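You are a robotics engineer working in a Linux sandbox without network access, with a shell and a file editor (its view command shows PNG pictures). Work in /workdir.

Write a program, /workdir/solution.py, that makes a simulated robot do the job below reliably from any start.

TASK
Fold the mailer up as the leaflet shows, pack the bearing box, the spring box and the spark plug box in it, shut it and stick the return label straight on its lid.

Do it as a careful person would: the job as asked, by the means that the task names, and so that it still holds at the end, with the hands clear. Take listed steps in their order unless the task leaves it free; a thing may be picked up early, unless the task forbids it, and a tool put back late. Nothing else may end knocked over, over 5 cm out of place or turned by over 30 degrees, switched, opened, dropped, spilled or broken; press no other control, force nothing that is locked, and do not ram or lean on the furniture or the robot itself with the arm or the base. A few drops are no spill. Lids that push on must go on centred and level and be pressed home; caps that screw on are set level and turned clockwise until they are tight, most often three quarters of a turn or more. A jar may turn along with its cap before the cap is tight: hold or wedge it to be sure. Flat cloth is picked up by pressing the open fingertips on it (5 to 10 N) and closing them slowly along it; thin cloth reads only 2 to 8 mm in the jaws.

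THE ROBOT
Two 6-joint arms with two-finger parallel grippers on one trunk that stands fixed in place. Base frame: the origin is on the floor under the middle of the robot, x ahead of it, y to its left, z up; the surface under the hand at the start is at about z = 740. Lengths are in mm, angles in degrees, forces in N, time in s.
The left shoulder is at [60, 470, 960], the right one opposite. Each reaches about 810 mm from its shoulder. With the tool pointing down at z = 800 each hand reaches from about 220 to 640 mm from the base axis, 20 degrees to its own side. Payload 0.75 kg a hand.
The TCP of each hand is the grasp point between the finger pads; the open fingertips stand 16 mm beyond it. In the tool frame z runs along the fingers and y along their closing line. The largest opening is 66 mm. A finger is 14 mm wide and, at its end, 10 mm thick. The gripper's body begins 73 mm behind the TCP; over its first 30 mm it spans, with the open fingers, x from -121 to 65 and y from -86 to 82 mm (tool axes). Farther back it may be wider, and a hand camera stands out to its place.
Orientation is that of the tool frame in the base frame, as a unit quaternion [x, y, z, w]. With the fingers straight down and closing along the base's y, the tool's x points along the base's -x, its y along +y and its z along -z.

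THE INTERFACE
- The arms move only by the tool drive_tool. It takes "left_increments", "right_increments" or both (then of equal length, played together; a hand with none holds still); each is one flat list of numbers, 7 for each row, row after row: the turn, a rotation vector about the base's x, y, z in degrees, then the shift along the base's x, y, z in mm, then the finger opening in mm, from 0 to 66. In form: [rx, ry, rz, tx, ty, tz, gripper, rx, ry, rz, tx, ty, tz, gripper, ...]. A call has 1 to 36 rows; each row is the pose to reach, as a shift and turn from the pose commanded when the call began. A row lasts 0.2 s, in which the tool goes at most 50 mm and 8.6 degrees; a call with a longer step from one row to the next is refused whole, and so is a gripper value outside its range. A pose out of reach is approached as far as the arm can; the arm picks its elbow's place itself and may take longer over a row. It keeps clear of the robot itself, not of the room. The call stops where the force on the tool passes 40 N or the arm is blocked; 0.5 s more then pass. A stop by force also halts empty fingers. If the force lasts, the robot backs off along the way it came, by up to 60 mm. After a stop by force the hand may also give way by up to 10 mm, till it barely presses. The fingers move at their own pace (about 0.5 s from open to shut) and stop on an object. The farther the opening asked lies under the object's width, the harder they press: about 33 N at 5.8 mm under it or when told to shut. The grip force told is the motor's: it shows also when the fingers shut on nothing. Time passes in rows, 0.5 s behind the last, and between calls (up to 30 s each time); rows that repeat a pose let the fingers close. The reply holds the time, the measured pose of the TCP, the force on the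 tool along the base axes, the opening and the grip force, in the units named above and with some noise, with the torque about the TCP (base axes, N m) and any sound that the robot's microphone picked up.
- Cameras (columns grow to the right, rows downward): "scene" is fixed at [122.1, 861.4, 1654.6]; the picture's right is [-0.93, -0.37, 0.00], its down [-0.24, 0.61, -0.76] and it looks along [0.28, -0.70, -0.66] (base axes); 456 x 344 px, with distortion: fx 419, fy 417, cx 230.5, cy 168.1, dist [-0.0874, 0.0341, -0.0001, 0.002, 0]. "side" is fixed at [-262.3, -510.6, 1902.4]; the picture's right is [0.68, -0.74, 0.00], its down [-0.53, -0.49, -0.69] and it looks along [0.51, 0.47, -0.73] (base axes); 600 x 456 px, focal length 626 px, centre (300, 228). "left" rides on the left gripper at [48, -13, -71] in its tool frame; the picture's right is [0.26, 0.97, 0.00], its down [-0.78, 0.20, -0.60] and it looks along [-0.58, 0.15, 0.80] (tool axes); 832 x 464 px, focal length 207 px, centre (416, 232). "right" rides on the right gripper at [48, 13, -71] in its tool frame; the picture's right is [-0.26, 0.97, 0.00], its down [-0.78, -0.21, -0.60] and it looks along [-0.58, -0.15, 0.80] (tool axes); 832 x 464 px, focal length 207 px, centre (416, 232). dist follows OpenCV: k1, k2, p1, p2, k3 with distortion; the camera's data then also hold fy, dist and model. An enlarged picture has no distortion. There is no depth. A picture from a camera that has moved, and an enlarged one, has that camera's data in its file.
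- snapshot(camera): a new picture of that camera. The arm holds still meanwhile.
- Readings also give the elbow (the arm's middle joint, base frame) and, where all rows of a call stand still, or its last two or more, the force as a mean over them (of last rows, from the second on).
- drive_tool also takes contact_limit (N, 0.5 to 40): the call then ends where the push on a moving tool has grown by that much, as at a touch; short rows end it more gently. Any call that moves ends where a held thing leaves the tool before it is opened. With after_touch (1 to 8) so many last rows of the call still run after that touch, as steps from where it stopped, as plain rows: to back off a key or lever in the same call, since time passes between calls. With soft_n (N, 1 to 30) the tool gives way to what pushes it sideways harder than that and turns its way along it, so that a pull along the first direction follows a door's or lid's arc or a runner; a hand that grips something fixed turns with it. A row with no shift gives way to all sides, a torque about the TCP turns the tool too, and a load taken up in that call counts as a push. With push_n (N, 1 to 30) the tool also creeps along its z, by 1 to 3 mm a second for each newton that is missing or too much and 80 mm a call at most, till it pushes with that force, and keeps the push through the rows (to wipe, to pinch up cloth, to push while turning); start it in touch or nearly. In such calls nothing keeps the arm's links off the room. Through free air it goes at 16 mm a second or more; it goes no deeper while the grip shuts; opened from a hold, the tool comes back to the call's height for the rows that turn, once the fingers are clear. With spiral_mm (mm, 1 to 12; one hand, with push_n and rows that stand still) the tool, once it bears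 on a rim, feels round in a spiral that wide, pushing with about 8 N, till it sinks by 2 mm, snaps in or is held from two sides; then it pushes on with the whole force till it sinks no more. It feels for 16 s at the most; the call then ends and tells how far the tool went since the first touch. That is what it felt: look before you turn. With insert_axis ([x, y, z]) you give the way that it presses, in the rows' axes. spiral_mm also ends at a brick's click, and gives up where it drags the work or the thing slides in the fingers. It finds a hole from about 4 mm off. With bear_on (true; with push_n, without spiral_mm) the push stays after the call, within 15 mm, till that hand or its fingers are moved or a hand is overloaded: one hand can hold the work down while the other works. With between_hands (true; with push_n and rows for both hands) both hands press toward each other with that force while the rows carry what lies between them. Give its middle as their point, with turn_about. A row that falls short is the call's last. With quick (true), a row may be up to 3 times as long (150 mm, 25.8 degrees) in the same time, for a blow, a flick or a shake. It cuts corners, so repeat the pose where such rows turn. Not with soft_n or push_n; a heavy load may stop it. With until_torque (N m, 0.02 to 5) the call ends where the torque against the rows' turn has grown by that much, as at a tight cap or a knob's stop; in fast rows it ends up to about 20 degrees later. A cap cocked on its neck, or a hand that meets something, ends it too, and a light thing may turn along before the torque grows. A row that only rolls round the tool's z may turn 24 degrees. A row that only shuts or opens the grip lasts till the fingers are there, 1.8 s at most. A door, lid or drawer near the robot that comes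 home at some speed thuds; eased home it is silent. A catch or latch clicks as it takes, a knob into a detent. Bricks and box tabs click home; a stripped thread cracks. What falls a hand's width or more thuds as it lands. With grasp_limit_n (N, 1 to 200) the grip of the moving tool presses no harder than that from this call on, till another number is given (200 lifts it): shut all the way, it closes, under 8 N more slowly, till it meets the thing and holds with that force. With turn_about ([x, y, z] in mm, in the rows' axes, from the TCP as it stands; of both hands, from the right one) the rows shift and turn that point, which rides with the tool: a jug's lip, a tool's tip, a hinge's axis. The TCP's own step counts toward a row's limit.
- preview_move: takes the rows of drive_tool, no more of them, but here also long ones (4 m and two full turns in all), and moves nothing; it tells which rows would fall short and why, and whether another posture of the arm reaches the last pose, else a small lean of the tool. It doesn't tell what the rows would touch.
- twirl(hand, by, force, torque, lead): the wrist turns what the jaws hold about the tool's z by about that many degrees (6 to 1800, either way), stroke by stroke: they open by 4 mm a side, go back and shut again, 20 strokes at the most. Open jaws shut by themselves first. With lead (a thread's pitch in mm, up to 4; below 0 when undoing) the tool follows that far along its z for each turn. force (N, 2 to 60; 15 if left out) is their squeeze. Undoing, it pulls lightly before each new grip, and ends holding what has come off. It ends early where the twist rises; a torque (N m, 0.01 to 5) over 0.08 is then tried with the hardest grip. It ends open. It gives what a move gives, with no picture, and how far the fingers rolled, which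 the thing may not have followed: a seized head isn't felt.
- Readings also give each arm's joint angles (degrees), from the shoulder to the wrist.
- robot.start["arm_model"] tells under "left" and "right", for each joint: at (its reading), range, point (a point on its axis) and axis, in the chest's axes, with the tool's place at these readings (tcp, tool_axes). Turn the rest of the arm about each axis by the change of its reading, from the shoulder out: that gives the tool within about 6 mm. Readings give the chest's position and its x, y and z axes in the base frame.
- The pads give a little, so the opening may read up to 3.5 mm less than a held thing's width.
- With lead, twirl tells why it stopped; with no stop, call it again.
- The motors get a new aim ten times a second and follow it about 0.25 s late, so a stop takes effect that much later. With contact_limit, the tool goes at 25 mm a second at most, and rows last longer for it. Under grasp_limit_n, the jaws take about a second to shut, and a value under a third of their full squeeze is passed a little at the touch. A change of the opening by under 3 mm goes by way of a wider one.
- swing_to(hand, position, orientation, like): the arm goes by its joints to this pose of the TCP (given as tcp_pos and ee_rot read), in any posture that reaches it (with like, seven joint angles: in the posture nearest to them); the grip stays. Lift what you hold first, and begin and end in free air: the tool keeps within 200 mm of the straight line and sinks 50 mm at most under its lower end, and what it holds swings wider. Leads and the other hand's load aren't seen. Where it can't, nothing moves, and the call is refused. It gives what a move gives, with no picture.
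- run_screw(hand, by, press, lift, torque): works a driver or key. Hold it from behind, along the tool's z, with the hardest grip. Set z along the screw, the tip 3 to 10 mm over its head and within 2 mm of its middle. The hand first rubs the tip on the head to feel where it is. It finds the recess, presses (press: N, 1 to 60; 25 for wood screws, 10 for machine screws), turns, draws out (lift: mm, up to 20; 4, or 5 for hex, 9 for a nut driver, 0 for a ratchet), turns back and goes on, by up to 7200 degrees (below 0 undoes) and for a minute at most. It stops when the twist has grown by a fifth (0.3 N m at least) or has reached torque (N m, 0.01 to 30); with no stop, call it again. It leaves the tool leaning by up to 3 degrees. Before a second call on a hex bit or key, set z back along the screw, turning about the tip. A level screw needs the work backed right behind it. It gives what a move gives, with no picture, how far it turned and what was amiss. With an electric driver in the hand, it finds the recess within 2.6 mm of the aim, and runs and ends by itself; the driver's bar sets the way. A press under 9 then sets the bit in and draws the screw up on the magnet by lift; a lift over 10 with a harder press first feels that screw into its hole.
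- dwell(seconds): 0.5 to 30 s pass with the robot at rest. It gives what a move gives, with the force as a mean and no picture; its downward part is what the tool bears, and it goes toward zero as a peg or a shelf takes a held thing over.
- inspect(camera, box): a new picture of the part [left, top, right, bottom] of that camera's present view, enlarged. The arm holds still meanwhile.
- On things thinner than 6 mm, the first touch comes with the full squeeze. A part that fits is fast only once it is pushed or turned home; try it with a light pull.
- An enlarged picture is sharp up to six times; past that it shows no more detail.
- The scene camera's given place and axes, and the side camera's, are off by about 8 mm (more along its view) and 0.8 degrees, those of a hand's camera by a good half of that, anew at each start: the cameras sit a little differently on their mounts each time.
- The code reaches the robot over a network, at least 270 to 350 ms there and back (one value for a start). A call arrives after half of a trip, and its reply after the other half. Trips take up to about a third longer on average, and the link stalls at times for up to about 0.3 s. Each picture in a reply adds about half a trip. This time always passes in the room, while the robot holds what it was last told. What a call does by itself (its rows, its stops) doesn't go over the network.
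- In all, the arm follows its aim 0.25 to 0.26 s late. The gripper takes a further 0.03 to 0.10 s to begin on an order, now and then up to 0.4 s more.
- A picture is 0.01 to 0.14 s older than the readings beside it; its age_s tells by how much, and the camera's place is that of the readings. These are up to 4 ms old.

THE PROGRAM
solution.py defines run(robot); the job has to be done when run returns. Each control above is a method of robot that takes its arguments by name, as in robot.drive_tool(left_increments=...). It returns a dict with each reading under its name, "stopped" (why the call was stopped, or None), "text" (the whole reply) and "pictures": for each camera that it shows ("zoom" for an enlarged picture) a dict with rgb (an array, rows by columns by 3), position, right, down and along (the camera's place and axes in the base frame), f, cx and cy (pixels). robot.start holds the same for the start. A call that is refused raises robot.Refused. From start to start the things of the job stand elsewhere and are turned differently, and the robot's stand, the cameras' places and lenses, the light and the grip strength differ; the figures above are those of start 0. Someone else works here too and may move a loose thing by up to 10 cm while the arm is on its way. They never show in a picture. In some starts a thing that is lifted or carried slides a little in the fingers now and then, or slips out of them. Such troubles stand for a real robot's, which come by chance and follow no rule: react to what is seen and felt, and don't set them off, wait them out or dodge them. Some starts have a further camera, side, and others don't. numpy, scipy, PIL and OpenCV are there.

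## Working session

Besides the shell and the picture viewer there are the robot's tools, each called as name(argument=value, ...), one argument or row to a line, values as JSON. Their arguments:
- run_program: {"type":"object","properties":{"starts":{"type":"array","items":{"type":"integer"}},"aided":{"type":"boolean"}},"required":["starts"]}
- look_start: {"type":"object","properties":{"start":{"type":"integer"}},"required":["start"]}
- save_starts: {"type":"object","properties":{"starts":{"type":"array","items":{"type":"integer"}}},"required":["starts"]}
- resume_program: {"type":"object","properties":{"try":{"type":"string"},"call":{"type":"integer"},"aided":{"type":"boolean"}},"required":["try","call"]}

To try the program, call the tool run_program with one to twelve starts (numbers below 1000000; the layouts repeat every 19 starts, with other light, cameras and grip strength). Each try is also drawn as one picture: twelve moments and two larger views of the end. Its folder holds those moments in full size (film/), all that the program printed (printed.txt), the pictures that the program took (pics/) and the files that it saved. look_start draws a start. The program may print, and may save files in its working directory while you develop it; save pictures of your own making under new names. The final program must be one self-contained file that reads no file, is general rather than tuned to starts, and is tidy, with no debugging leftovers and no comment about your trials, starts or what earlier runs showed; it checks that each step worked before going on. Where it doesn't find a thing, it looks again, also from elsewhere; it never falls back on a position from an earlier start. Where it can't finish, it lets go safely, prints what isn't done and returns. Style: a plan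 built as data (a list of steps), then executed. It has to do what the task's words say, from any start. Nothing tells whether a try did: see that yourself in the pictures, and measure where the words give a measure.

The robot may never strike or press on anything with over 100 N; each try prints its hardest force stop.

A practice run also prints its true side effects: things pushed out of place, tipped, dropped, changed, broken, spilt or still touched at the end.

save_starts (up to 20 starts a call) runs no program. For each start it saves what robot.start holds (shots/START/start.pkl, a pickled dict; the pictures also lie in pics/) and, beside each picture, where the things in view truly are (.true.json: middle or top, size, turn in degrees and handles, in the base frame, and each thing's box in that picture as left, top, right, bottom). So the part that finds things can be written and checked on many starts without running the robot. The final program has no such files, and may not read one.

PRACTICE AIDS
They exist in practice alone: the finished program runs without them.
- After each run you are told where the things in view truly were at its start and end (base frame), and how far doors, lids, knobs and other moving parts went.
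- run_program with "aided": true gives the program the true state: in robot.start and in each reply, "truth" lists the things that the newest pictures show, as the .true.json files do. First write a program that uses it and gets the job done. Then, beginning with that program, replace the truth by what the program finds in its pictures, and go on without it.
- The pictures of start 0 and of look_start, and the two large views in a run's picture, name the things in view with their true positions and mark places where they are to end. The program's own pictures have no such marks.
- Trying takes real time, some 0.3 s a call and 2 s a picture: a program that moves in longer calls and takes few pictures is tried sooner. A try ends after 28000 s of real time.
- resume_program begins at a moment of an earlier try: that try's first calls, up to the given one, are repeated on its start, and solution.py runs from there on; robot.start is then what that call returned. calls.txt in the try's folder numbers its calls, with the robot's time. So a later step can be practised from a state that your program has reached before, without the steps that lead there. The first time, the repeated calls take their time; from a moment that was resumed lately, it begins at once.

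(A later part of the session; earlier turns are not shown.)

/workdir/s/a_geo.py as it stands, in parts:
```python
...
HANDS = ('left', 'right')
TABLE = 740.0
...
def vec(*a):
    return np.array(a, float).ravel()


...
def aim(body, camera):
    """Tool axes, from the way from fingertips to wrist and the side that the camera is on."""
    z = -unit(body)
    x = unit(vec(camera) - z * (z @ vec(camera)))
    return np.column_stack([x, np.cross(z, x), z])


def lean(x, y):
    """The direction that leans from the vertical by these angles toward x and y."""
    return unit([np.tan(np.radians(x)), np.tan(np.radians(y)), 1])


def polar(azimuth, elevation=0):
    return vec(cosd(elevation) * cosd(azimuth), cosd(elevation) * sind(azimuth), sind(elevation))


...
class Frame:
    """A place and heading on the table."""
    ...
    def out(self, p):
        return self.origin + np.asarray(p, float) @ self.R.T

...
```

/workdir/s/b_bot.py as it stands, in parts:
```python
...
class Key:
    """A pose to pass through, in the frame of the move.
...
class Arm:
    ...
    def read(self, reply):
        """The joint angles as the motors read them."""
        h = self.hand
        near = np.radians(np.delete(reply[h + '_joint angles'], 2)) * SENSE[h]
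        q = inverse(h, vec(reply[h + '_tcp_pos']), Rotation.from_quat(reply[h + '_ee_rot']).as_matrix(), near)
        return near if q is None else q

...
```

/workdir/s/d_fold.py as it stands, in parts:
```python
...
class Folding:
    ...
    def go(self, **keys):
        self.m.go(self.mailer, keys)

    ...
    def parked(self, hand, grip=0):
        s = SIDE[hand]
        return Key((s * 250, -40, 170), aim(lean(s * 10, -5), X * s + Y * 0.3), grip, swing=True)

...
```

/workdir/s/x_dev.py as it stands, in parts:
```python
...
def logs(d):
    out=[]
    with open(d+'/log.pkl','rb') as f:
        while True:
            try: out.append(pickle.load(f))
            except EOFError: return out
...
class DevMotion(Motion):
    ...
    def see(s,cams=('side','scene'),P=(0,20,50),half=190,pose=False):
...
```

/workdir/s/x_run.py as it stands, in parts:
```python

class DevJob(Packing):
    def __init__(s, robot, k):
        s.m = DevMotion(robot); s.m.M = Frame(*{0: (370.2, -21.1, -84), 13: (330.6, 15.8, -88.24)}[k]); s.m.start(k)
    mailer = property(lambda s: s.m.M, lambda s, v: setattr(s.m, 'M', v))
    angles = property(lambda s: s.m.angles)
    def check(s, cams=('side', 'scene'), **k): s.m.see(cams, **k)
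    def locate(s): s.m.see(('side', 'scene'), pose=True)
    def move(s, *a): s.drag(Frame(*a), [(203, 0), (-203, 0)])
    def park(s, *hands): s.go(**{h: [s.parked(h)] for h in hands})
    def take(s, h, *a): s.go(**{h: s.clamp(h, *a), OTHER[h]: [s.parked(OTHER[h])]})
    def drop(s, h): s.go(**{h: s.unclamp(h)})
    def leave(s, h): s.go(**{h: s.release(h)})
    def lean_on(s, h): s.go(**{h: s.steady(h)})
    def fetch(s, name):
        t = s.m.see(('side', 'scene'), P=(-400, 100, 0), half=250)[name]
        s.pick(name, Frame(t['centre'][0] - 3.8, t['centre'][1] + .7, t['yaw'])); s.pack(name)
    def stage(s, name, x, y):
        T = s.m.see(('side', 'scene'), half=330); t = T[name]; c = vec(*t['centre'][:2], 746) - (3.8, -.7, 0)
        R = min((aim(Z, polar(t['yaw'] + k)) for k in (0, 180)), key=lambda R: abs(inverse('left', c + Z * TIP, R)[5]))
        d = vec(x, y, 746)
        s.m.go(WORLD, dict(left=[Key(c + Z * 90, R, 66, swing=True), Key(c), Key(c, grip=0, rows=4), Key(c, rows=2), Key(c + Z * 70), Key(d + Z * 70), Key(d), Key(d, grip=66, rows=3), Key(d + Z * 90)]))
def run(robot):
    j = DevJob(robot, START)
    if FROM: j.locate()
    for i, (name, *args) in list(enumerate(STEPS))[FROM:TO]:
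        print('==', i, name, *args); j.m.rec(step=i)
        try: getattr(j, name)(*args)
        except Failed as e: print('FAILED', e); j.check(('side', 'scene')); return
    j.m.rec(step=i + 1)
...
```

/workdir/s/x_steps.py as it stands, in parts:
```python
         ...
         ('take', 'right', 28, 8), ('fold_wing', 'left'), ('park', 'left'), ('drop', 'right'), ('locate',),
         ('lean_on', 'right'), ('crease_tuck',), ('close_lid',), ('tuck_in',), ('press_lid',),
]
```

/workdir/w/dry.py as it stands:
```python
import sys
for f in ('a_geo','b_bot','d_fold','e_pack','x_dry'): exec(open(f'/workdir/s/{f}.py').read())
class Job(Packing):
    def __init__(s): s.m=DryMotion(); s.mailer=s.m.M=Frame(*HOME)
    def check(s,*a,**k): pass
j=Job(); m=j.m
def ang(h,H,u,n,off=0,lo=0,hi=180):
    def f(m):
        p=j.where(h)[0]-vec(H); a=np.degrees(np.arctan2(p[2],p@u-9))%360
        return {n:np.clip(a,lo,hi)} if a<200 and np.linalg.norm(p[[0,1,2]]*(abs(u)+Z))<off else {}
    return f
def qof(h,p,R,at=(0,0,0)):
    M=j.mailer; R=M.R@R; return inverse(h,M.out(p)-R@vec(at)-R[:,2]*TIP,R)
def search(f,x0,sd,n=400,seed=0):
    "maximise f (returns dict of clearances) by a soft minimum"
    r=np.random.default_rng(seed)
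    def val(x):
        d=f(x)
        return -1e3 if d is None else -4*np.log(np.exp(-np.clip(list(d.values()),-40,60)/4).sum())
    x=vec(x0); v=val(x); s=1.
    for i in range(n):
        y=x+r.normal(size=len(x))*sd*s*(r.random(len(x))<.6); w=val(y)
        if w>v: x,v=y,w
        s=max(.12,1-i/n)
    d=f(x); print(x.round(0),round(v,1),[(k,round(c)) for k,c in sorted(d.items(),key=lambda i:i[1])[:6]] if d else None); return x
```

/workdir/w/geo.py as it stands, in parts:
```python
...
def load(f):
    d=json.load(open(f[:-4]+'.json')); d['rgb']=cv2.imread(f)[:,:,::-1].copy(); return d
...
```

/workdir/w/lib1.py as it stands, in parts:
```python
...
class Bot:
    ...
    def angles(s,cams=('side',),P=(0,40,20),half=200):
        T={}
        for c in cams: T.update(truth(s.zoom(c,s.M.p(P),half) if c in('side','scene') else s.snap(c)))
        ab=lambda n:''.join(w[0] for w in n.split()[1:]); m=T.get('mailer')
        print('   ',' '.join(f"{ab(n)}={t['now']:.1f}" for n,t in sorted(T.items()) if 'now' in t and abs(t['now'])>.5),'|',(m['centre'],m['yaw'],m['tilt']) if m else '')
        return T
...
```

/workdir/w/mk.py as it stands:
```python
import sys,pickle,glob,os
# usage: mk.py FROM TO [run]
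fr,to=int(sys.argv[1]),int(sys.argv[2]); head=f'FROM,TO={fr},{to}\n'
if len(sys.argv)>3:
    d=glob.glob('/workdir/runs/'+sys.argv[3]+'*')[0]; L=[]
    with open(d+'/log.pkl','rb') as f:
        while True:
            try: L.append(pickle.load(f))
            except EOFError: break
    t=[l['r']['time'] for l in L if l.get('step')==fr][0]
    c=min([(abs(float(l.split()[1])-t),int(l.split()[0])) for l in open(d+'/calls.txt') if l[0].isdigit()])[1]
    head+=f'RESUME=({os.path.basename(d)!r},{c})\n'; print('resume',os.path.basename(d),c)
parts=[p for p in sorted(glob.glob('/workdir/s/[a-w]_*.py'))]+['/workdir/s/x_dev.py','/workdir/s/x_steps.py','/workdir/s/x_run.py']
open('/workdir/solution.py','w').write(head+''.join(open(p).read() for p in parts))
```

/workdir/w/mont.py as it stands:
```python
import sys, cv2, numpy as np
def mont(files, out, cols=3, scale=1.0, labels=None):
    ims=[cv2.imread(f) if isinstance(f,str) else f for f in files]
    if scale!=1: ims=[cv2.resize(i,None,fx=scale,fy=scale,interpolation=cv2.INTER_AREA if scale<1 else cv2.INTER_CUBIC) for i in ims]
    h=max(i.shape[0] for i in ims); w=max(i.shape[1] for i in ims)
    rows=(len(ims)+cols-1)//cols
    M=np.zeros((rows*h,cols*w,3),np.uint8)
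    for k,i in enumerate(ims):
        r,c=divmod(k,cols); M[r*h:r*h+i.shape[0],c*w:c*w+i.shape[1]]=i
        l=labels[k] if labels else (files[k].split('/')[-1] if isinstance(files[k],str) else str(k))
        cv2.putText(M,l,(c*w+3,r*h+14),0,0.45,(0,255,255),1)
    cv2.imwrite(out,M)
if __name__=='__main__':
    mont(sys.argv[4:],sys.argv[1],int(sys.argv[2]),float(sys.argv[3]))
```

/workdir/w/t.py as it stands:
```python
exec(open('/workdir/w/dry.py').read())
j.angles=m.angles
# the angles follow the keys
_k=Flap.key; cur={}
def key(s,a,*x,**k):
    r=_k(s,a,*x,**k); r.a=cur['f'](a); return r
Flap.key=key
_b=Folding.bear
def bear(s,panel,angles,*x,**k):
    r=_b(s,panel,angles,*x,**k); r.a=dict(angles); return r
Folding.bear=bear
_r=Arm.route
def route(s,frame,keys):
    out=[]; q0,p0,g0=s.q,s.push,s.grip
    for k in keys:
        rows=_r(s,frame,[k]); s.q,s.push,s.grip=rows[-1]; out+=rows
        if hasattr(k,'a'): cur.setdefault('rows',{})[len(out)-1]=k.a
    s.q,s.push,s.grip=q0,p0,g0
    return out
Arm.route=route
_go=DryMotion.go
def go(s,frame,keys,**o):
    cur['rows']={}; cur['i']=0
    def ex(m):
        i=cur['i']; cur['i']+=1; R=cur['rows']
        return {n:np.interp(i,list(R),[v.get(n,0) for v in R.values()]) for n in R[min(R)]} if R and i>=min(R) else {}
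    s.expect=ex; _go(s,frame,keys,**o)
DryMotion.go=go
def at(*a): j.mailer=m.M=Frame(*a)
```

resume_program(
  try="054_start0",
  call=229,
  aided=true,
)

```text
start 0: the program ran to its end; ended at 891 s after 54 calls; force stops 0; side effects: none; picture: runs/059_start0/film.png
truly, at the start (base frame, mm): mailer middle [374.0, -22.0, 741.0], turned -84.0 degrees; bearing box middle [595.0, 392.0, 749.0], turned -48.0 degrees; mailer inside top [378.0, -21.0, 743.0], turned -84.0 degrees; spring box middle [424.0, 280.0, 749.0], turned 48.0 degrees; spark plug box middle [605.0, 232.0, 751.0], turned 101.0 degrees; return label middle [554.0, -312.0, 815.0], turned -120.0 degrees; mailer front wall middle [287.0, -30.0, 741.0], turned to 0.0 degrees (shut 90.0, open 0.0); mailer right outer wall middle [388.0, -156.0, 741.0], turned to -0.0 degrees (shut 90.0, open 0.0); mailer right front ear middle [300.0, -155.0, 741.0], turned to -0.0 degrees (shut 90.0, open 0.0); mailer right wall top middle [391.0, -191.0, 741.0], turned to 0.0 degrees (shut 90.0, open 0.0); mailer back wall middle [462.0, -13.0, 741.0], turned to -0.0 degrees (shut 90.0, open 0.0); mailer right back ear middle [473.0, -138.0, 741.0], turned to 0.0 degrees (shut 90.0, open 0.0); mailer right inner wall middle [394.0, -225.0, 741.0], turned to 0.0 degrees (shut 90.0, open 0.0); mailer left front ear middle [276.0, 94.0, 741.0], turned to -0.0 degrees (shut 90.0, open 0.0); mailer left outer wall middle [361.0, 113.0, 741.0], turned to -0.0 degrees (shut 90.0, open 0.0); mailer left back ear middle [448.0, 111.0, 741.0], turned to 0.0 degrees (shut 90.0, open 0.0)
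truly, at the end (base frame, mm): mailer middle [387.0, 22.0, 741.0], turned -88.0 degrees; bearing box middle [391.0, 70.0, 752.0], turned 2.0 degrees; mailer inside top [391.0, 22.0, 743.0], turned -88.0 degrees; spring box middle [393.0, -23.0, 752.0], turned 2.0 degrees; spark plug box middle [391.0, 18.0, 754.0], turned -178.0 degrees; return label middle [554.0, -312.0, 815.0], turned -120.0 degrees; mailer right wall top middle [391.0, -78.0, 804.0], turned to 90.9 degrees (shut 90.0, open 0.0); mailer left wall top middle [383.0, 122.0, 804.0], turned to 91.7 degrees (shut 90.0, open 0.0); mailer right outer wall middle [391.0, -81.0, 773.0], turned to 89.6 degrees (shut 90.0, open 0.0); mailer left outer wall middle [383.0, 126.0, 773.0], turned to 89.6 degrees (shut 90.0, open 0.0); mailer left inner wall middle [384.0, 118.0, 773.0], turned to 87.7 degrees (shut 90.0, open 0.0); mailer right lid wing middle [393.0, -65.0, 779.0], turned to 101.3 degrees (shut 90.0, open 0.0); mailer left lid wing middle [387.0, 109.0, 780.0], turned to 103.0 degrees (shut 90.0, open 0.0); mailer lid middle [389.0, 22.0, 802.0], turned to 92.8 degrees (shut 90.0, open 0.0); mailer front wall middle [331.0, 20.0, 773.0], turned to 90.3 degrees (shut 90.0, open 0.0); mailer tuck flap middle [334.0, 20.0, 772.0], turned to 86.6 degrees (shut 90.0, open 0.0)
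truly, parts that move: mailer front wall turns from 90 (shut) to 0 (open) degrees: 0 at the start, 0 to 90.4 on the way, 90.3 at the end; mailer right outer wall turns from 90 (shut) to 0 (open) degrees: -0 at the start, -0 to 90.4 on the way, 89.6 at the end; mailer right front ear turns from 90 (shut) to 0 (open) degrees: -0 at the start, -0 to -0 on the way, -0 at the end; mailer right wall top turns from 90 (shut) to 0 (open) degrees: 0 at the start, 0 to 91.1 on the way, 90.9 at the end; mailer back wall turns from 90 (shut) to 0 (open) degrees: -0 at the start, -0 to 91.2 on the way, 89.6 at the end; mailer right back ear turns from 90 (shut) to 0 (open) degrees: 0 at the start, 0 to 90 on the way, 90 at the end; mailer right inner wall turns from 90 (shut) to 0 (open) degrees: 0 at the start, 0 to 88.5 on the way, 88.5 at the end; mailer left front ear turns from 90 (shut) to 0 (open) degrees: -0 at the start, -0 to -0 on the way, -0 at the end
    rw=101 lw=103 rt=91 lt=92 ro=90 lo=90 ri=88 li=88 | ([383.0, 22.0, 741.0], -87.0, 0) [379.6  22.3 -86.8]
== 52 lean_on right
t794 r[104,-1,63] e[1,-1,-5]
== 53 crease_tuck
t809 l[24,46,177] e[2,-2,3] g7
    rt=91 tuck=86 ro=90 ri=88 rw=101 lid=3 lw=103 front=90 back=90 lt=92 | ([383.0, 22.0, 742.0], -87.0, 0) 
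t820 l[-8,-12,221] e[1,1,0] g30
    rt=91 ro=90 ri=88 rw=101 tuck=50 lid=2 front=90 back=90 lw=103 lt=92 rbe=90 | ([384.0, 22.0, 741.0], -87.0, 0) 
== 54 close_lid
t826 l[25,79,209] e[1,-1,0] g66
t830 l[36,1,163] e[-2,2,1] g66 r[103,-1,63] e[0,-1,-5]
    rt=91 rw=101 ro=90 tuck=73 ri=88 rbe=90 lid=29 front=90 back=91 lw=103 lt=92 | ([383.0, 22.0, 741.0], -87.0, 0) 
== 55 tuck_in
t834 l[44,-17,131] e[-1,3,-1] g48 r[103,-1,63] e[0,-1,-5]
    rt=91 rw=101 tuck=104 ro=90 ri=88 lid=41 front=90 back=91 lw=103 lt=92 | ([383.0, 22.0, 741.0], -87.0, 0) 
t847 l[48,-23,110] e[2,1,3] g38 r[104,-1,62] e[1,-1,-5]
    rt=91 rw=101 ro=90 tuck=110 ri=88 lid=54 front=90 back=89 lw=103 lt=92 | ([387.0, 22.0, 741.0], -88.0, 0) 
t851 l[49,-30,86] e[2,1,4] g38 r[104,-2,62] e[1,-2,-5]
    rt=91 rw=101 ro=90 ri=88 tuck=106 lid=71 front=90 back=89 lw=103 lt=92 | ([387.0, 22.0, 741.0], -88.0, 0) 
== 56 press_lid
t856 l[43,-47,89] e[1,5,3] g66 r[104,-2,62] e[1,-2,-5]
    rt=91 rw=101 ro=90 ri=88 tuck=101 lid=74 front=90 back=89 lw=103 lt=92 | ([387.0, 22.0, 741.0], -88.0, 0) 
t861 l[42,-55,61] e[0,1,-1] g66 r[105,-2,62] e[2,-2,-5]
    rt=91 ro=90 rw=101 ri=88 front=90 tuck=86 lid=93 back=89 lw=103 lt=92 | ([387.0, 22.0, 741.0], -88.0, 0) 
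t881 l[42,-55,123] e[0,1,0] g66 r[105,-1,62] e[2,-1,-5]
t890 l[-251,-42,169] e[-1,-2,-1] r[250,-40,170] e[0,0,0]
    rt=91 lt=92 ro=90 lo=90 ri=88 li=88 rw=101 lw=103 lid=93 front=90 | ([387.0, 22.0, 741.0], -88.0, 0)
```

View /workdir/runs/059_start0/film.png

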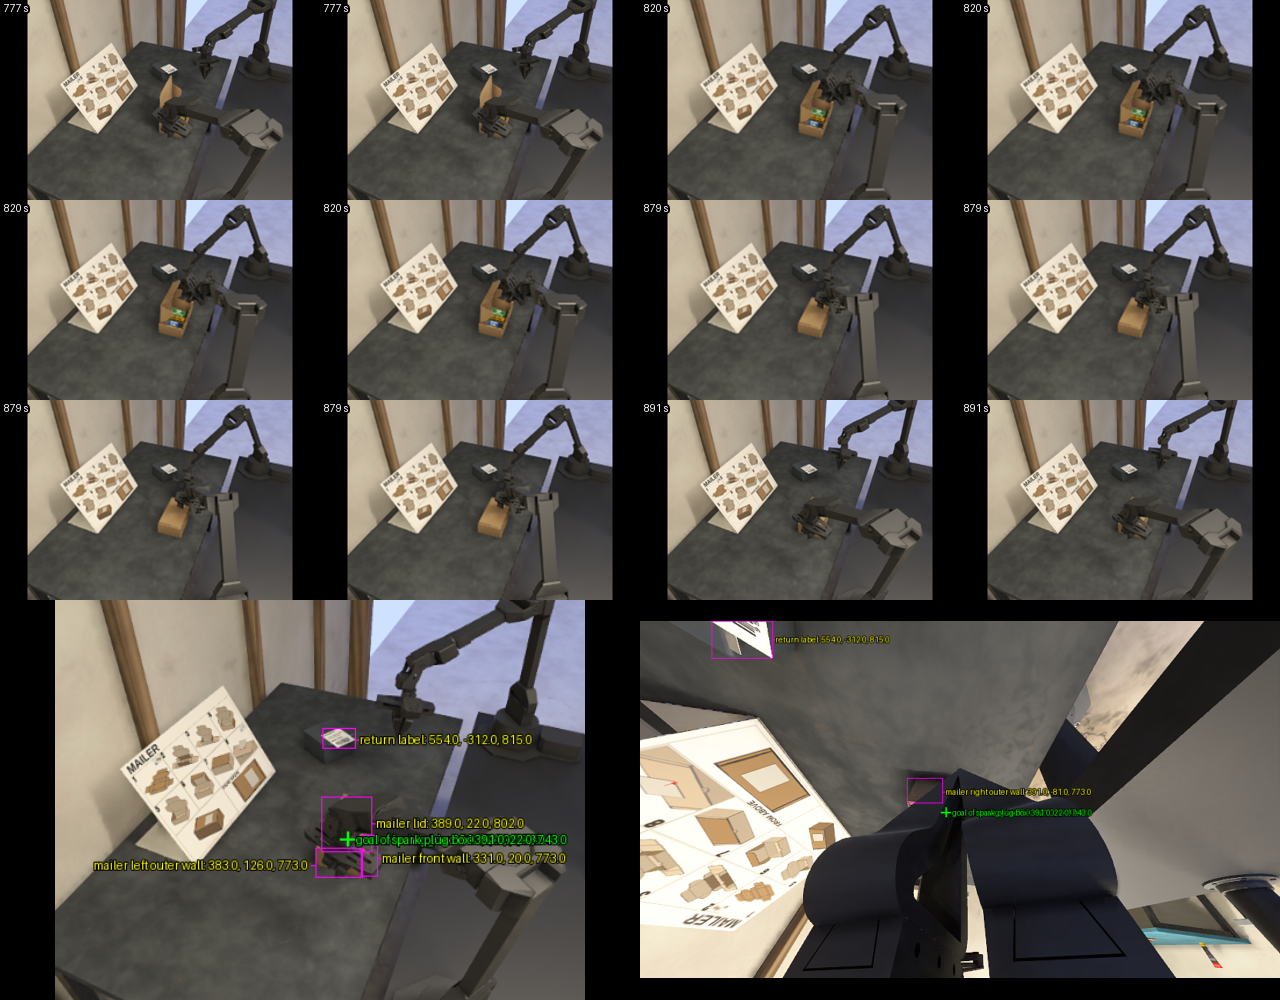

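```bash
cd /workdir; ls runs/059_start0/pics runs/059_start0/film; python3 -c "
import json
T=json.load(open('shots/0/pics/000_scene.true.json'))
for t in (T if isinstance(T,list) else T['things']):
    if 'label' in t['name'] or 'feed' in t['name'] or 'leaf' in t['name']: print(t)
"; ls shots/0/pics; ls pics | head
```

```text
runs/059_start0/film:
00_777s.png
01_777s.png
02_820s.png
03_820s.png
04_820s.png
05_820s.png
06_879s.png
07_879s.png
08_879s.png
09_879s.png
10_891s.png
11_891s.png

runs/059_start0/pics:
283_zoom.json
283_zoom.png
284_zoom.json
284_zoom.png
293_right.json
293_right.png
294_zoom.json
294_zoom.png
299_right.json
299_right.png
300_zoom.json
300_zoom.png
304_right.json
304_right.png
305_zoom.json
305_zoom.png
308_right.json
308_right.png
309_zoom.json
309_zoom.png
318_right.json
318_right.png
319_zoom.json
319_zoom.png
322_right.json
322_right.png
323_zoom.json
323_zoom.png
326_right.json
326_right.png
327_zoom.json
327_zoom.png
330_right.json
330_right.png
331_zoom.json
331_zoom.png
337_zoom.json
337_zoom.png
338_zoom.json
338_zoom.png
{'name': 'return label', 'centre': [554.0, -312.0, 815.0], 'size': [70.0, 80.0, 0.0], 'yaw': -120.0, 'tilt': 0, 'foot_top_z': [814.0, 816.0], 'box': [230, 110, 258, 127]}
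000_left.json
000_left.png
000_left.true.json
000_right.json
000_right.png
000_right.true.json
000_scene.json
000_scene.png
000_scene.true.json
000_side.json
000_side.png
000_side.true.json
```

```bash
cd /workdir; python3 - <<'E'
import json,glob
for k in range(19):
    for cam in ('scene','side'):
        try: T=json.load(open(f'shots/{k}/pics/000_{cam}.true.json'))
        except: continue
        T=T if isinstance(T,list) else T['things']
        L=[t for t in T if 'label' in t['name']]
        if L: print(k,L[0]['centre'],L[0]['yaw'],L[0]['size'],L[0]['tilt'],L[0]['foot_top_z']); break
E
cat >> s/x_run.py <<'E'
def _peek(s):
    F = Frame(554 - 3.8, -312 + .7, -120, 815)
    for body, cam, p in ((lean(0, -20), Y, (0, -40, 50)), (polar(-60, 20), Z, (45, -80, 0)), (polar(-20, 30), Z, (60, -40, 5))):
        try: s.m.go(F, dict(right=[Key(p, aim(body, cam), 66, swing=True)]))
        except Failed as e: print(e); continue
        T = s.m.see(('right',)); print(T.get('return label'))
DevJob.peek = _peek
E
sed -i "s/('press_lid',),/('press_lid',), ('peek',),/" s/x_steps.py; python3 w/mk.py 57 99 059
```

```text
0 [554.0, -312.0, 815.0] -120.0 [70.0, 80.0, 0.0] 0 [814.0, 816.0]
1 [598.0, -316.0, 815.0] -78.0 [70.0, 80.0, 0.0] 0 [814.0, 816.0]
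2 [635.0, -400.0, 815.0] -129.0 [70.0, 80.0, 0.0] 0 [814.0, 816.0]
3 [402.0, -305.0, 815.0] -61.0 [70.0, 80.0, 0.0] 0 [814.0, 816.0]
4 [436.0, -357.0, 815.0] -66.0 [70.0, 80.0, 0.0] 0 [814.0, 816.0]
5 [440.0, -383.0, 815.0] -73.0 [70.0, 80.0, 0.0] 0 [814.0, 816.0]
6 [469.0, -239.0, 815.0] -91.0 [70.0, 80.0, 0.0] 0 [814.0, 816.0]
7 [500.0, -309.0, 815.0] -90.0 [70.0, 80.0, 0.0] 0 [814.0, 816.0]
8 [451.0, -312.0, 815.0] -82.0 [70.0, 80.0, 0.0] 0 [814.0, 816.0]
9 [451.0, -361.0, 815.0] -86.0 [70.0, 80.0, 0.0] 0 [814.0, 816.0]
10 [602.0, -296.0, 815.0] -93.0 [70.0, 80.0, 0.0] 0 [814.0, 816.0]
11 [454.0, -435.0, 815.0] -50.0 [70.0, 80.0, 0.0] 0 [814.0, 816.0]
12 [517.0, -401.0, 815.0] -120.0 [70.0, 80.0, 0.0] 0 [814.0, 816.0]
13 [452.0, -254.0, 815.0] -103.0 [70.0, 80.0, 0.0] 0 [814.0, 816.0]
14 [590.0, -357.0, 815.0] -81.0 [70.0, 80.0, 0.0] 0 [814.0, 816.0]
15 [596.0, -289.0, 815.0] -100.0 [70.0, 80.0, 0.0] 0 [814.0, 816.0]
16 [480.0, -356.0, 815.0] -91.0 [70.0, 80.0, 0.0] 0 [814.0, 816.0]
17 [576.0, -278.0, 815.0] -108.0 [70.0, 80.0, 0.0] 0 [814.0, 816.0]
18 [314.0, -453.0, 815.0] -83.0 [70.0, 80.0, 0.0] 0 [814.0, 816.0]
resume 059_start0 281
```

resume_program(
  try="059_start0",
  call=281,
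  aided=true,
)

```text
start 0: the program ran to its end; ended at 905 s after 9 calls; force stops 0; side effects: none; picture: runs/060_start0/film.png
truly, at the start (base frame, mm): mailer middle [374.0, -22.0, 741.0], turned -84.0 degrees; bearing box middle [595.0, 392.0, 749.0], turned -48.0 degrees; mailer inside top [378.0, -21.0, 743.0], turned -84.0 degrees; spring box middle [424.0, 280.0, 749.0], turned 48.0 degrees; spark plug box middle [605.0, 232.0, 751.0], turned 101.0 degrees; return label middle [554.0, -312.0, 815.0], turned -120.0 degrees; mailer front wall middle [287.0, -30.0, 741.0], turned to 0.0 degrees (shut 90.0, open 0.0); mailer right outer wall middle [388.0, -156.0, 741.0], turned to -0.0 degrees (shut 90.0, open 0.0); mailer right front ear middle [300.0, -155.0, 741.0], turned to -0.0 degrees (shut 90.0, open 0.0); mailer right wall top middle [391.0, -191.0, 741.0], turned to 0.0 degrees (shut 90.0, open 0.0); mailer back wall middle [462.0, -13.0, 741.0], turned to -0.0 degrees (shut 90.0, open 0.0); mailer right back ear middle [473.0, -138.0, 741.0], turned to 0.0 degrees (shut 90.0, open 0.0); mailer right inner wall middle [394.0, -225.0, 741.0], turned to 0.0 degrees (shut 90.0, open 0.0); mailer left front ear middle [276.0, 94.0, 741.0], turned to -0.0 degrees (shut 90.0, open 0.0); mailer left outer wall middle [361.0, 113.0, 741.0], turned to -0.0 degrees (shut 90.0, open 0.0); mailer left back ear middle [448.0, 111.0, 741.0], turned to 0.0 degrees (shut 90.0, open 0.0)
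truly, at the end (base frame, mm): mailer middle [384.0, 22.0, 741.0], turned -87.0 degrees; bearing box middle [386.0, 69.0, 752.0], turned 2.0 degrees; mailer inside top [388.0, 22.0, 743.0], turned -87.0 degrees; spring box middle [390.0, -23.0, 752.0], turned 2.0 degrees; spark plug box middle [387.0, 18.0, 754.0], turned -177.0 degrees; return label middle [554.0, -312.0, 815.0], turned -120.0 degrees; label feeder middle [591.0, -334.0, 777.0], turned -120.0 degrees; mailer left wall top middle [379.0, 122.0, 804.0], turned to 91.7 degrees (shut 90.0, open 0.0); mailer left outer wall middle [378.0, 125.0, 773.0], turned to 89.6 degrees (shut 90.0, open 0.0); mailer left inner wall middle [379.0, 118.0, 773.0], turned to 87.7 degrees (shut 90.0, open 0.0); mailer left lid wing middle [384.0, 109.0, 780.0], turned to 103.1 degrees (shut 90.0, open 0.0); mailer lid middle [388.0, 22.0, 802.0], turned to 95.2 degrees (shut 90.0, open 0.0); mailer front wall middle [328.0, 19.0, 773.0], turned to 90.3 degrees (shut 90.0, open 0.0); mailer tuck flap middle [332.0, 19.0, 772.0], turned to 84.0 degrees (shut 90.0, open 0.0); mailer right outer wall middle [389.0, -82.0, 773.0], turned to 89.6 degrees (shut 90.0, open 0.0); mailer back wall middle [442.0, 25.0, 773.0], turned to 87.2 degrees (shut 90.0, open 0.0)
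truly, parts that move: mailer front wall turns from 90 (shut) to 0 (open) degrees: 0 at the start, 0 to 90.4 on the way, 90.3 at the end; mailer right outer wall turns from 90 (shut) to 0 (open) degrees: -0 at the start, -0 to 90.4 on the way, 89.6 at the end; mailer right front ear turns from 90 (shut) to 0 (open) degrees: -0 at the start, -0 to -0 on the way, -0 at the end; mailer right wall top turns from 90 (shut) to 0 (open) degrees: 0 at the start, 0 to 91.1 on the way, 90.9 at the end; mailer back wall turns from 90 (shut) to 0 (open) degrees: -0 at the start, -0 to 91.2 on the way, 87.2 at the end; mailer right back ear turns from 90 (shut) to 0 (open) degrees: 0 at the start, 0 to 0 on the way, 0 at the end; mailer right inner wall turns from 90 (shut) to 0 (open) degrees: 0 at the start, 0 to 88.5 on the way, 88.5 at the end; mailer left front ear turns from 90 (shut) to 0 (open) degrees: -0 at the start, -0 to -0 on the way, -0 at the end
    lt=92 rt=91 lo=90 ro=90 li=88 ri=88 rw=101 lw=103 lid=95 front=90 | ([384.0, 22.0, 741.0], -87.0, 0) [380.3  22.6 -87. ]
== 57 peek
t893 r[0,-39,49] e[0,1,-1] g66
    lt=92 lo=90 li=88 lw=103 rt=91 ro=90 rw=101 lid=95 front=90 | ([384.0, 22.0, 741.0], -87.0, 0) 
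{'name': 'return label', 'centre': [554.0, -312.0, 815.0], 'size': [70.0, 80.0, 0.0], 'yaw': -120.0, 'tilt': 0, 'foot_top_z': [814.0, 816.0]}
t899 r[45,-80,1] e[0,0,1] g66
    lt=92 lo=90 li=88 lw=103 rt=91 ro=90 rw=101 lid=95 front=90 | ([384.0, 22.0, 741.0], -87.0, 0) 
{'name': 'return label', 'centre': [554.0, -312.0, 815.0], 'size': [70.0, 80.0, 0.0], 'yaw': -120.0, 'tilt': 0, 'foot_top_z': [814.0, 816.0]}
t905 r[126,-65,-63] e[1,0,0] g66
stopped in row 14 (right hand): the arm was blocked (hand on something outside); the commanded pose is now the measured one
```

```bash
cd /workdir; ls runs/060_start0/pics; python3 w/mont.py w/a.png 1 1 runs/060_start0/pics/*right.png; python3 - <<'E'
exec(open('/workdir/w/dry.py').read()); exec(open('/workdir/s/x_dev.py').read())
for l in logs('/workdir/runs/060_start0'):
    for t in l['r'].get('truth',[]):
        if 'feeder' in t['name']: print(t)
E
```

```text
338_zoom.json
338_zoom.png
339_zoom.json
339_zoom.png
341_right.json
341_right.png
343_right.json
343_right.png
{'name': 'label feeder', 'centre': [591.0, -334.0, 777.0], 'size': [120.0, 118.0, 75.0], 'yaw': -120.0, 'tilt': 0, 'foot_top_z': [740.0, 815.0]}
{'name': 'label feeder', 'centre': [591.0, -334.0, 777.0], 'size': [120.0, 118.0, 75.0], 'yaw': -120.0, 'tilt': 0, 'foot_top_z': [740.0, 815.0]}
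{'name': 'label feeder', 'centre': [591.0, -334.0, 777.0], 'size': [120.0, 118.0, 75.0], 'yaw': -120.0, 'tilt': 0, 'foot_top_z': [740.0, 815.0]}
{'name': 'label feeder', 'centre': [591.0, -334.0, 777.0], 'size': [120.0, 118.0, 75.0], 'yaw': -120.0, 'tilt': 0, 'foot_top_z': [740.0, 815.0]}
{'name': 'label feeder', 'centre': [591.0, -334.0, 777.0], 'size': [120.0, 118.0, 75.0], 'yaw': -120.0, 'tilt': 0, 'foot_top_z': [740.0, 815.0]}
{'name': 'label feeder', 'centre': [591.0, -334.0, 777.0], 'size': [120.0, 118.0, 75.0], 'yaw': -120.0, 'tilt': 0, 'foot_top_z': [740.0, 815.0]}
```

View /workdir/w/a.png

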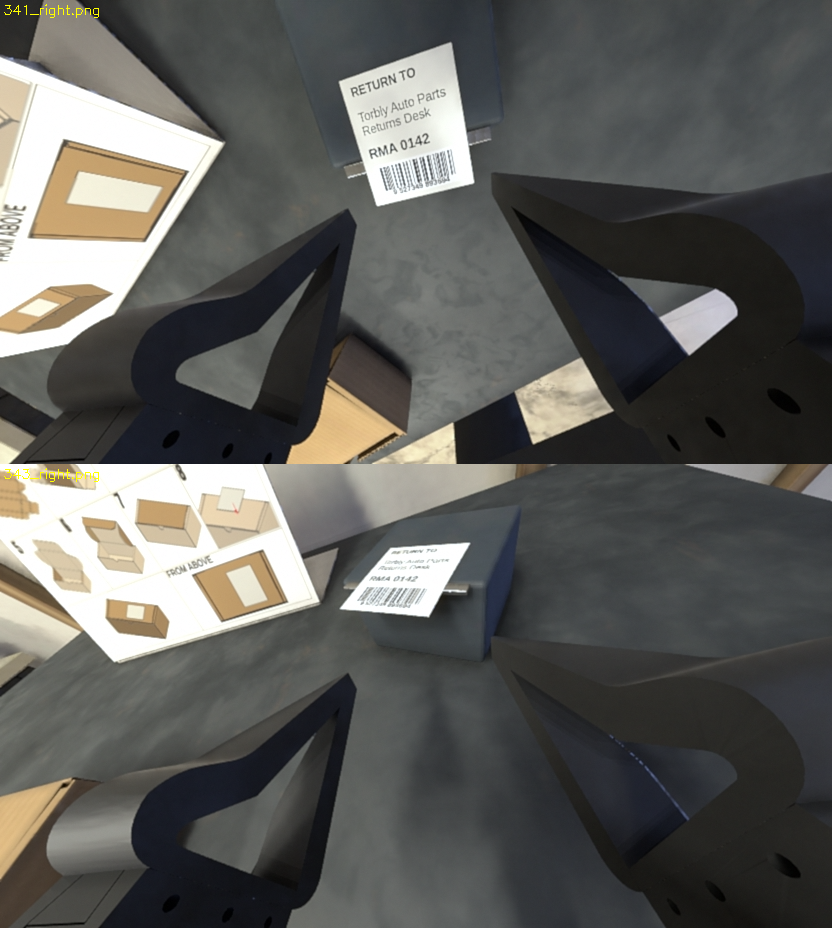

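```bash
cd /workdir
cat > s/f_label.py <<'E'


# ---------------------------------------------------------------- the label

LID_TOP = 65.0


class Labelling(Packing):
    """Poses on the label are in its frame: y from the free end, which is gripped, toward the end on the feeder."""

    def label_key(self, shift=(0, 0, 0), grip=0, back=0, tilt=21, **how):
        askew, camera = self.label_grip
        body = polar(askew - 90, tilt)
        return Key(vec(askew * 0.4, -27, 0) + shift + body * back, aim(body, polar(askew) * camera), grip, **how)

    def peel_label(self):
        key = self.label_key
        self.m.go(self.label, {'right': [key((0, 0, 30), 26, 60, swing=True), key((0, 0, 0), 26, 30), key((0, -3, 0), 26, rows=4)]})
        self.check(('right',))
        self.m.go(self.label, {'right': [key(rows=5), key(rows=2)]})
        self.check(('right', 'side'))
        self.m.go(self.label, {'right': [key((0, 0, 8), rows=3), key((0, 3, 25), rows=5)]}, carrying=True)
        self.check(('right', 'side'))
        self.m.go(self.label, {'right': [key((0, 8, 50), rows=6), key((0, 5, 90), rows=6)]}, carrying=True)
        self.check(('right', 'side'))

    def lay_label(self):
        key = self.label_key
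        spot = Frame(*self.mailer.out((20, 0, 0))[:2], self.mailer.yaw, TABLE + LID_TOP)
        self.m.go(spot, {'right': [key((0, 0, 90)), key((0, 3, 45))]}, carrying=True)
        self.m.go(spot, {'left': [Key((-60, 10, 60), aim(lean(-30, 0), -X), 0, swing=True)]})
        self.check(('left', 'side'))
        self.m.go(spot, {'right': [key((0, 3, 28), rows=4)]}, carrying=True)
        self.check(('left',))
        self.m.go(spot, {'right': [key((0, 1, 12), rows=6)]}, carrying=True)
        self.check(('left',))
        self.m.go(spot, {'left': [Key((0, 22, 20)), Key((0, 22, 2), rows=3), Key(push=-Z * 8, rows=3)]})
        self.check(('left', 'right'))
        self.m.go(spot, {'right': [key((0, 1, 16), 10, rows=3), key((0, -10, 16), 10, rows=5)]})
        self.check(('left', 'right'))
        self.m.go(spot, {'right': [key((0, -40, 18), 10, rows=6)]})
        self.check(('left', 'right'))
        self.m.go(spot, {'right': [key((30, -60, 90), 10)], 'left': [Key(rows=2), Key((0, 22, 15)), Key((-60, 10, 60))]})
        self.check(('left', 'side'))
E
python3 - <<'E'
s=open('/workdir/s/x_run.py').read()
s=s[:s.index('def _peek')].replace('DevJob(Packing)','DevJob(Labelling)')
s=s.replace("    def check(s, cams=('side', 'scene'), **k): s.m.see(cams, **k)\n","""    label = Frame(554 - 3.8, -312 + .7, -120, 815); label_grip = (0, -1)
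    def check(s, cams=('side', 'scene'), **k):
        T = s.m.see(cams, **k)
        if s.step >= 57: print('   ', [(t['centre'], t['yaw'], t['tilt'], t['size'], t['foot_top_z']) for n, t in T.items() if 'label' in n])
""").replace("print('==', i, name, *args);","print('==', i, name, *args); j.step = i;").replace("    def locate(s)","    step = 0\n    def locate(s)")
open('/workdir/s/x_run.py','w').write(s)
E
sed -i "s/('peek',),/('peel_label',), ('lay_label',),/" s/x_steps.py
sed -i "s/'e_pack','x_dry'/'e_pack','f_label','x_dry'/; s/class Job(Packing)/class Job(Labelling)/" w/dry.py
cat > w/t4.py <<'E'
exec(open('/workdir/w/t.py').read())
at(380,22,-87)
TRAY={'front':90,'back':88,'lid':93,'tuck':88,**{f'{h} {p}':90 for h in HANDS for p in ('outer','top','inner','front ear','back ear','wing')}}
m.angles.update(TRAY)
j.go(left=[j.parked('left')],right=[j.parked('right')])
j.label=Frame(550,-311,-120,815)
for c in (1,-1):
  j.label_grip=(0,c)
  try: j.peel_label(); j.lay_label()
  except Failed as e: print(e)
  j.go(left=[j.parked('left')],right=[j.parked('right')])
E
python3 w/t4.py
```

```text
#0 n20 
#1 n29 
#2 n7 
#3 n8 
#4 n12 
#5 n16 
#6 n11 
#7 n4 
#8 n6 r.wrist/platform=3@5 r.fing/lid=4@5 r.fing/front=5@5 r.fing/tuck=6@5
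#9 n9 l.fing/lid=-1@6 r.wrist/platform=3@0 r.fing/lid=4@0 r.fing/front=5@0 r.fing/tuck=6@0
#10 n8 l.fing/lid=-1@0 r.wrist/platform=3@7 r.fing/front=3@7 r.fing/lid=3@4 r.fing/tuck=5@7
#11 n6 r.rail/platform=-8@5 r.wrist/platform=-3@5 l.fing/lid=-1@0 r.fing/front=3@2 r.fing/lid=4@0 r.fing/tuck=4@1 r.d405/platform=8@5
#12 n7 r.rail/platform=-14@1 l.fing/lid=-1@0 r.wrist/platform=9@0
#13 n22 
#14 n33 
#15 n7 
#16 n8 
#17 n12 
#18 n16 
#19 n11 
#20 n4 
#21 n6 r.wrist/platform=3@5 r.fing/lid=4@5 r.fing/front=5@5 r.fing/tuck=6@5
#22 n9 l.fing/lid=-1@6 r.wrist/platform=3@0 r.fing/lid=4@0 r.fing/front=5@0 r.fing/tuck=6@0
#23 n8 l.fing/lid=-1@0 r.wrist/platform=3@7 r.fing/front=3@7 r.fing/lid=3@4 r.fing/tuck=5@7
#24 n6 r.rail/platform=-8@5 r.wrist/platform=-3@5 l.fing/lid=-1@0 r.fing/front=3@2 r.fing/lid=4@0 r.fing/tuck=4@1 r.d405/platform=11@5
#25 n7 r.rail/platform=-14@1 l.fing/lid=-1@0 r.wrist/platform=9@0
#26 n27 
```

```bash
cd /workdir; sed -i 's/label_grip=(0,c)/label_grip=(30,c)/' w/t4.py; python3 - <<'E'
s=open('/workdir/s/f_label.py').read()
s=s.replace("key((0, -10, 16), 10, rows=5)","key((0, 1, 16), 10, 10, rows=5)").replace("key((0, -40, 18), 10, rows=6)","key((0, 1, 8), 10, 32, rows=6)").replace("key((30, -60, 90), 10)","key((0, 0, 80), 10, 40)")
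open('/workdir/s/f_label.py','w').write(s)
E
python3 w/t4.py; sed -i 's/label_grip = (0, -1)/label_grip = (30, -1)/' s/x_run.py; python3 w/mk.py 57 99 059
```

```text
#0 n20 
#1 n30 
#2 n7 
#3 n8 
#4 n12 
#5 n16 
#6 n11 
#7 n4 
#8 n6 r.fing/lid=4@5 r.fing/front=4@5 r.d405/platform=6@5 r.fing/tuck=6@5 r.wrist/platform=8@5
#9 n9 l.fing/lid=-1@6 r.fing/lid=4@0 r.fing/front=4@0 r.d405/platform=6@0 r.fing/tuck=6@0 r.wrist/platform=8@0
#10 n8 l.fing/lid=-1@0 r.fing/lid=3@2 r.fing/front=4@2 r.fing/tuck=5@2 r.d405/platform=7@3 r.wrist/platform=9@3
#11 n6 l.fing/lid=-1@0 r.d405/platform=2@5 r.wrist/platform=4@5 r.fing/front=5@5 r.fing/lid=7@0 r.fing/tuck=7@5
#12 n7 l.fing/lid=-1@0
#13 n22 
#14 n33 
#15 n7 
#16 n8 
#17 n12 
#18 n16 
#19 n11 
#20 n4 
#21 n6 r.fing/lid=4@5 r.fing/front=4@5 r.fing/tuck=6@5 r.wrist/platform=8@5
#22 n9 l.fing/lid=-1@6 r.fing/lid=4@0 r.fing/front=4@0 r.fing/tuck=6@0 r.wrist/platform=8@0
#23 n8 l.fing/lid=-1@0 r.fing/lid=3@2 r.fing/front=4@2 r.fing/tuck=5@2 r.wrist/platform=9@3
#24 n6 l.fing/lid=-1@0 r.wrist/platform=4@5 r.fing/front=5@5 r.fing/lid=7@0 r.fing/tuck=7@5
#25 n7 l.fing/lid=-1@0
#26 n24 
resume 059_start0 281
```

resume_program(
  try="059_start0",
  call=281,
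  aided=true,
)

```text
start 0: the program ran to its end; ended at 937 s after 33 calls; force stops 0; side effects: none; picture: runs/061_start0/film.png
truly, at the start (base frame, mm): mailer middle [374.0, -22.0, 741.0], turned -84.0 degrees; bearing box middle [595.0, 392.0, 749.0], turned -48.0 degrees; mailer inside top [378.0, -21.0, 743.0], turned -84.0 degrees; spring box middle [424.0, 280.0, 749.0], turned 48.0 degrees; spark plug box middle [605.0, 232.0, 751.0], turned 101.0 degrees; return label middle [554.0, -312.0, 815.0], turned -120.0 degrees; mailer front wall middle [287.0, -30.0, 741.0], turned to 0.0 degrees (shut 90.0, open 0.0); mailer right outer wall middle [388.0, -156.0, 741.0], turned to -0.0 degrees (shut 90.0, open 0.0); mailer right front ear middle [300.0, -155.0, 741.0], turned to -0.0 degrees (shut 90.0, open 0.0); mailer right wall top middle [391.0, -191.0, 741.0], turned to 0.0 degrees (shut 90.0, open 0.0); mailer back wall middle [462.0, -13.0, 741.0], turned to -0.0 degrees (shut 90.0, open 0.0); mailer right back ear middle [473.0, -138.0, 741.0], turned to 0.0 degrees (shut 90.0, open 0.0); mailer right inner wall middle [394.0, -225.0, 741.0], turned to 0.0 degrees (shut 90.0, open 0.0); mailer left front ear middle [276.0, 94.0, 741.0], turned to -0.0 degrees (shut 90.0, open 0.0); mailer left outer wall middle [361.0, 113.0, 741.0], turned to -0.0 degrees (shut 90.0, open 0.0); mailer left back ear middle [448.0, 111.0, 741.0], turned to 0.0 degrees (shut 90.0, open 0.0)
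truly, at the end (base frame, mm): return label middle [387.0, 2.0, 804.0], turned -87.0 degrees; mailer lid middle [389.0, 22.0, 802.0], turned to 95.7 degrees (shut 90.0, open 0.0); mailer left wall top middle [379.0, 122.0, 804.0], turned to 91.7 degrees (shut 90.0, open 0.0); mailer left lid wing middle [385.0, 109.0, 779.0], turned to 103.1 degrees (shut 90.0, open 0.0); mailer left inner wall middle [379.0, 118.0, 773.0], turned to 87.7 degrees (shut 90.0, open 0.0); mailer left outer wall middle [379.0, 125.0, 773.0], turned to 89.6 degrees (shut 90.0, open 0.0); mailer left back ear middle [412.0, 123.0, 773.0], turned to 89.5 degrees (shut 90.0, open 0.0); mailer back wall middle [442.0, 25.0, 773.0], turned to 86.7 degrees (shut 90.0, open 0.0); mailer right wall top middle [389.0, -78.0, 804.0], turned to 90.8 degrees (shut 90.0, open 0.0); mailer tuck flap middle [332.0, 19.0, 772.0], turned to 83.5 degrees (shut 90.0, open 0.0); mailer front wall middle [328.0, 19.0, 773.0], turned to 90.3 degrees (shut 90.0, open 0.0); mailer right lid wing middle [394.0, -65.0, 779.0], turned to 101.3 degrees (shut 90.0, open 0.0); mailer right inner wall middle [389.0, -75.0, 773.0], turned to 88.5 degrees (shut 90.0, open 0.0); mailer right outer wall middle [389.0, -82.0, 773.0], turned to 89.6 degrees (shut 90.0, open 0.0); mailer leaflet middle [801.0, 41.0, 873.0], turned -91.0 degrees; label feeder middle [591.0, -334.0, 777.0], turned -120.0 degrees
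truly, parts that move: mailer front wall turns from 90 (shut) to 0 (open) degrees: 0 at the start, 0 to 90.3 on the way, 90.3 at the end; mailer right outer wall turns from 90 (shut) to 0 (open) degrees: -0 at the start, -0 to 89.6 on the way, 89.6 at the end; mailer right front ear turns from 90 (shut) to 0 (open) degrees: -0 at the start, -0 to -0 on the way, -0 at the end; mailer right wall top turns from 90 (shut) to 0 (open) degrees: 0 at the start, 0 to 90.9 on the way, 90.8 at the end; mailer back wall turns from 90 (shut) to 0 (open) degrees: -0 at the start, -0 to 87.2 on the way, 86.7 at the end; mailer right back ear turns from 90 (shut) to 0 (open) degrees: 0 at the start, 0 to 0 on the way, 0 at the end; mailer right inner wall turns from 90 (shut) to 0 (open) degrees: 0 at the start, 0 to 88.5 on the way, 88.5 at the end; mailer left front ear turns from 90 (shut) to 0 (open) degrees: -0 at the start, -0 to -0 on the way, -0 at the end
tuck=84 back=87 | ([384.0, 22.0, 741.0], -87.0, 0) 
    [([556.0, -313.0, 832.0], -117.0, 20, [70.0, 80.0, 0.0], [815.0, 849.0]), ([591.0, -334.0, 777.0], -120.0, 0, [120.0, 118.0, 75.0], [740.0, 815.0])]
t910 r[13,-22,89] e[1,0,-1]
    lt=92 lo=90 li=88 rt=91 lid=95 ro=90 front=90 tuck=84 ri=88 rw=101 back=87 | ([384.0, 22.0, 741.0], -87.0, 0) 
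    [([556.0, -314.0, 891.0], -117.0, 26, [70.0, 80.0, 0.0], [869.0, 912.0]), ([591.0, -334.0, 777.0], -120.0, 0, [120.0, 118.0, 75.0], [740.0, 815.0])]
== 58 lay_label
t915 r[11,-23,45] e[-1,1,0]
t918 l[-60,11,59] e[0,1,-1]
    lid=95 rt=91 lt=92 tuck=84 front=90 rw=101 ri=88 lw=103 ro=90 li=88 lbe=90 lo=90 back=87 | ([384.0, 22.0, 741.0], -87.0, 0) 
    [([389.0, 3.0, 837.0], -84.0, 26, [70.0, 80.0, 0.0], [815.0, 858.0]), ([591.0, -334.0, 777.0], -120.0, 0, [120.0, 118.0, 75.0], [740.0, 815.0])]
t921 r[12,-23,30] e[0,1,2]
    lid=95 rt=91 tuck=84 front=90 rw=101 ri=88 lt=92 ro=90 lw=103 li=88 lbe=90 lo=90 back=87 |  
    [([389.0, 3.0, 823.0], -84.0, 22, [70.0, 80.0, 0.0], [805.0, 841.0]), ([591.0, -334.0, 777.0], -120.0, 0, [120.0, 118.0, 75.0], [740.0, 815.0])]
t923 r[12,-26,13] e[0,0,1]
    lid=95 tuck=84 front=90 rt=91 rw=101 ri=88 ro=90 lt=92 lw=103 back=87 li=88 lbe=90 lo=90 |  
    [([388.0, 3.0, 815.0], -84.0, 12, [70.0, 80.0, 0.0], [804.0, 825.0]), ([591.0, -334.0, 777.0], -120.0, 0, [120.0, 118.0, 75.0], [740.0, 815.0])]
t926 l[0,21,3] e[0,-1,1]
    lid=95 back=87 tuck=84 front=90 rt=91 rw=101 ri=88 ro=90 lt=92 li=88 lo=90 |  
    [([388.0, 3.0, 815.0], -86.0, 16, [70.0, 80.0, 0.0], [804.0, 826.0]), ([591.0, -334.0, 777.0], -120.0, 0, [120.0, 118.0, 75.0], [740.0, 815.0])]
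t930 r[17,-33,21] e[0,1,1] g10
    lid=96 back=87 rt=91 front=90 tuck=84 rw=101 ri=88 ro=90 lt=92 li=88 lo=90 | ([384.0, 22.0, 741.0], -87.0, 0) 
    [([388.0, 3.0, 814.0], -87.0, 13, [70.0, 80.0, 0.0], [804.0, 825.0]), ([591.0, -334.0, 777.0], -120.0, 0, [120.0, 118.0, 75.0], [740.0, 815.0])]
t933 r[27,-51,21] e[0,1,2] g10
    lid=96 back=87 rt=91 front=90 tuck=83 rw=101 ri=88 ro=90 lt=92 li=88 lo=90 | ([384.0, 22.0, 741.0], -87.0, 0) 
    [([387.0, 2.0, 808.0], -87.0, 10, [70.0, 80.0, 0.0], [804.0, 813.0]), ([591.0, -334.0, 777.0], -120.0, 0, [120.0, 118.0, 75.0], [740.0, 815.0])]
t936 r[30,-59,94] e[-1,0,0] g10 l[-58,10,61] e[2,0,1]
    lid=96 lt=92 lw=103 li=88 lo=90 lbe=90 back=87 rt=91 tuck=84 front=90 rw=101 ri=88 ro=90 | ([384.0, 22.0, 741.0], -87.0, 0) 
    [([387.0, 2.0, 804.0], -87.0, 2, [70.0, 80.0, 0.0], [802.0, 806.0])]
```

```bash
cd /workdir; ls runs/061_start0/pics/*.png | tr '\n' ' '; python3 w/mont.py w/a.png 3 0.6 $(ls runs/061_start0/pics/*right.png | head -4) runs/061_start0/pics/*left.png
```

```text
runs/061_start0/pics/339_zoom.png runs/061_start0/pics/340_zoom.png runs/061_start0/pics/342_right.png runs/061_start0/pics/344_right.png runs/061_start0/pics/345_zoom.png runs/061_start0/pics/347_right.png runs/061_start0/pics/348_zoom.png runs/061_start0/pics/350_right.png runs/061_start0/pics/351_zoom.png runs/061_start0/pics/354_left.png runs/061_start0/pics/355_zoom.png runs/061_start0/pics/357_left.png runs/061_start0/pics/359_left.png runs/061_start0/pics/361_left.png runs/061_start0/pics/362_right.png runs/061_start0/pics/364_left.png runs/061_start0/pics/365_right.png runs/061_start0/pics/368_left.png runs/061_start0/pics/369_right.png runs/061_start0/pics/371_left.png runs/061_start0/pics/372_zoom.png 
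```

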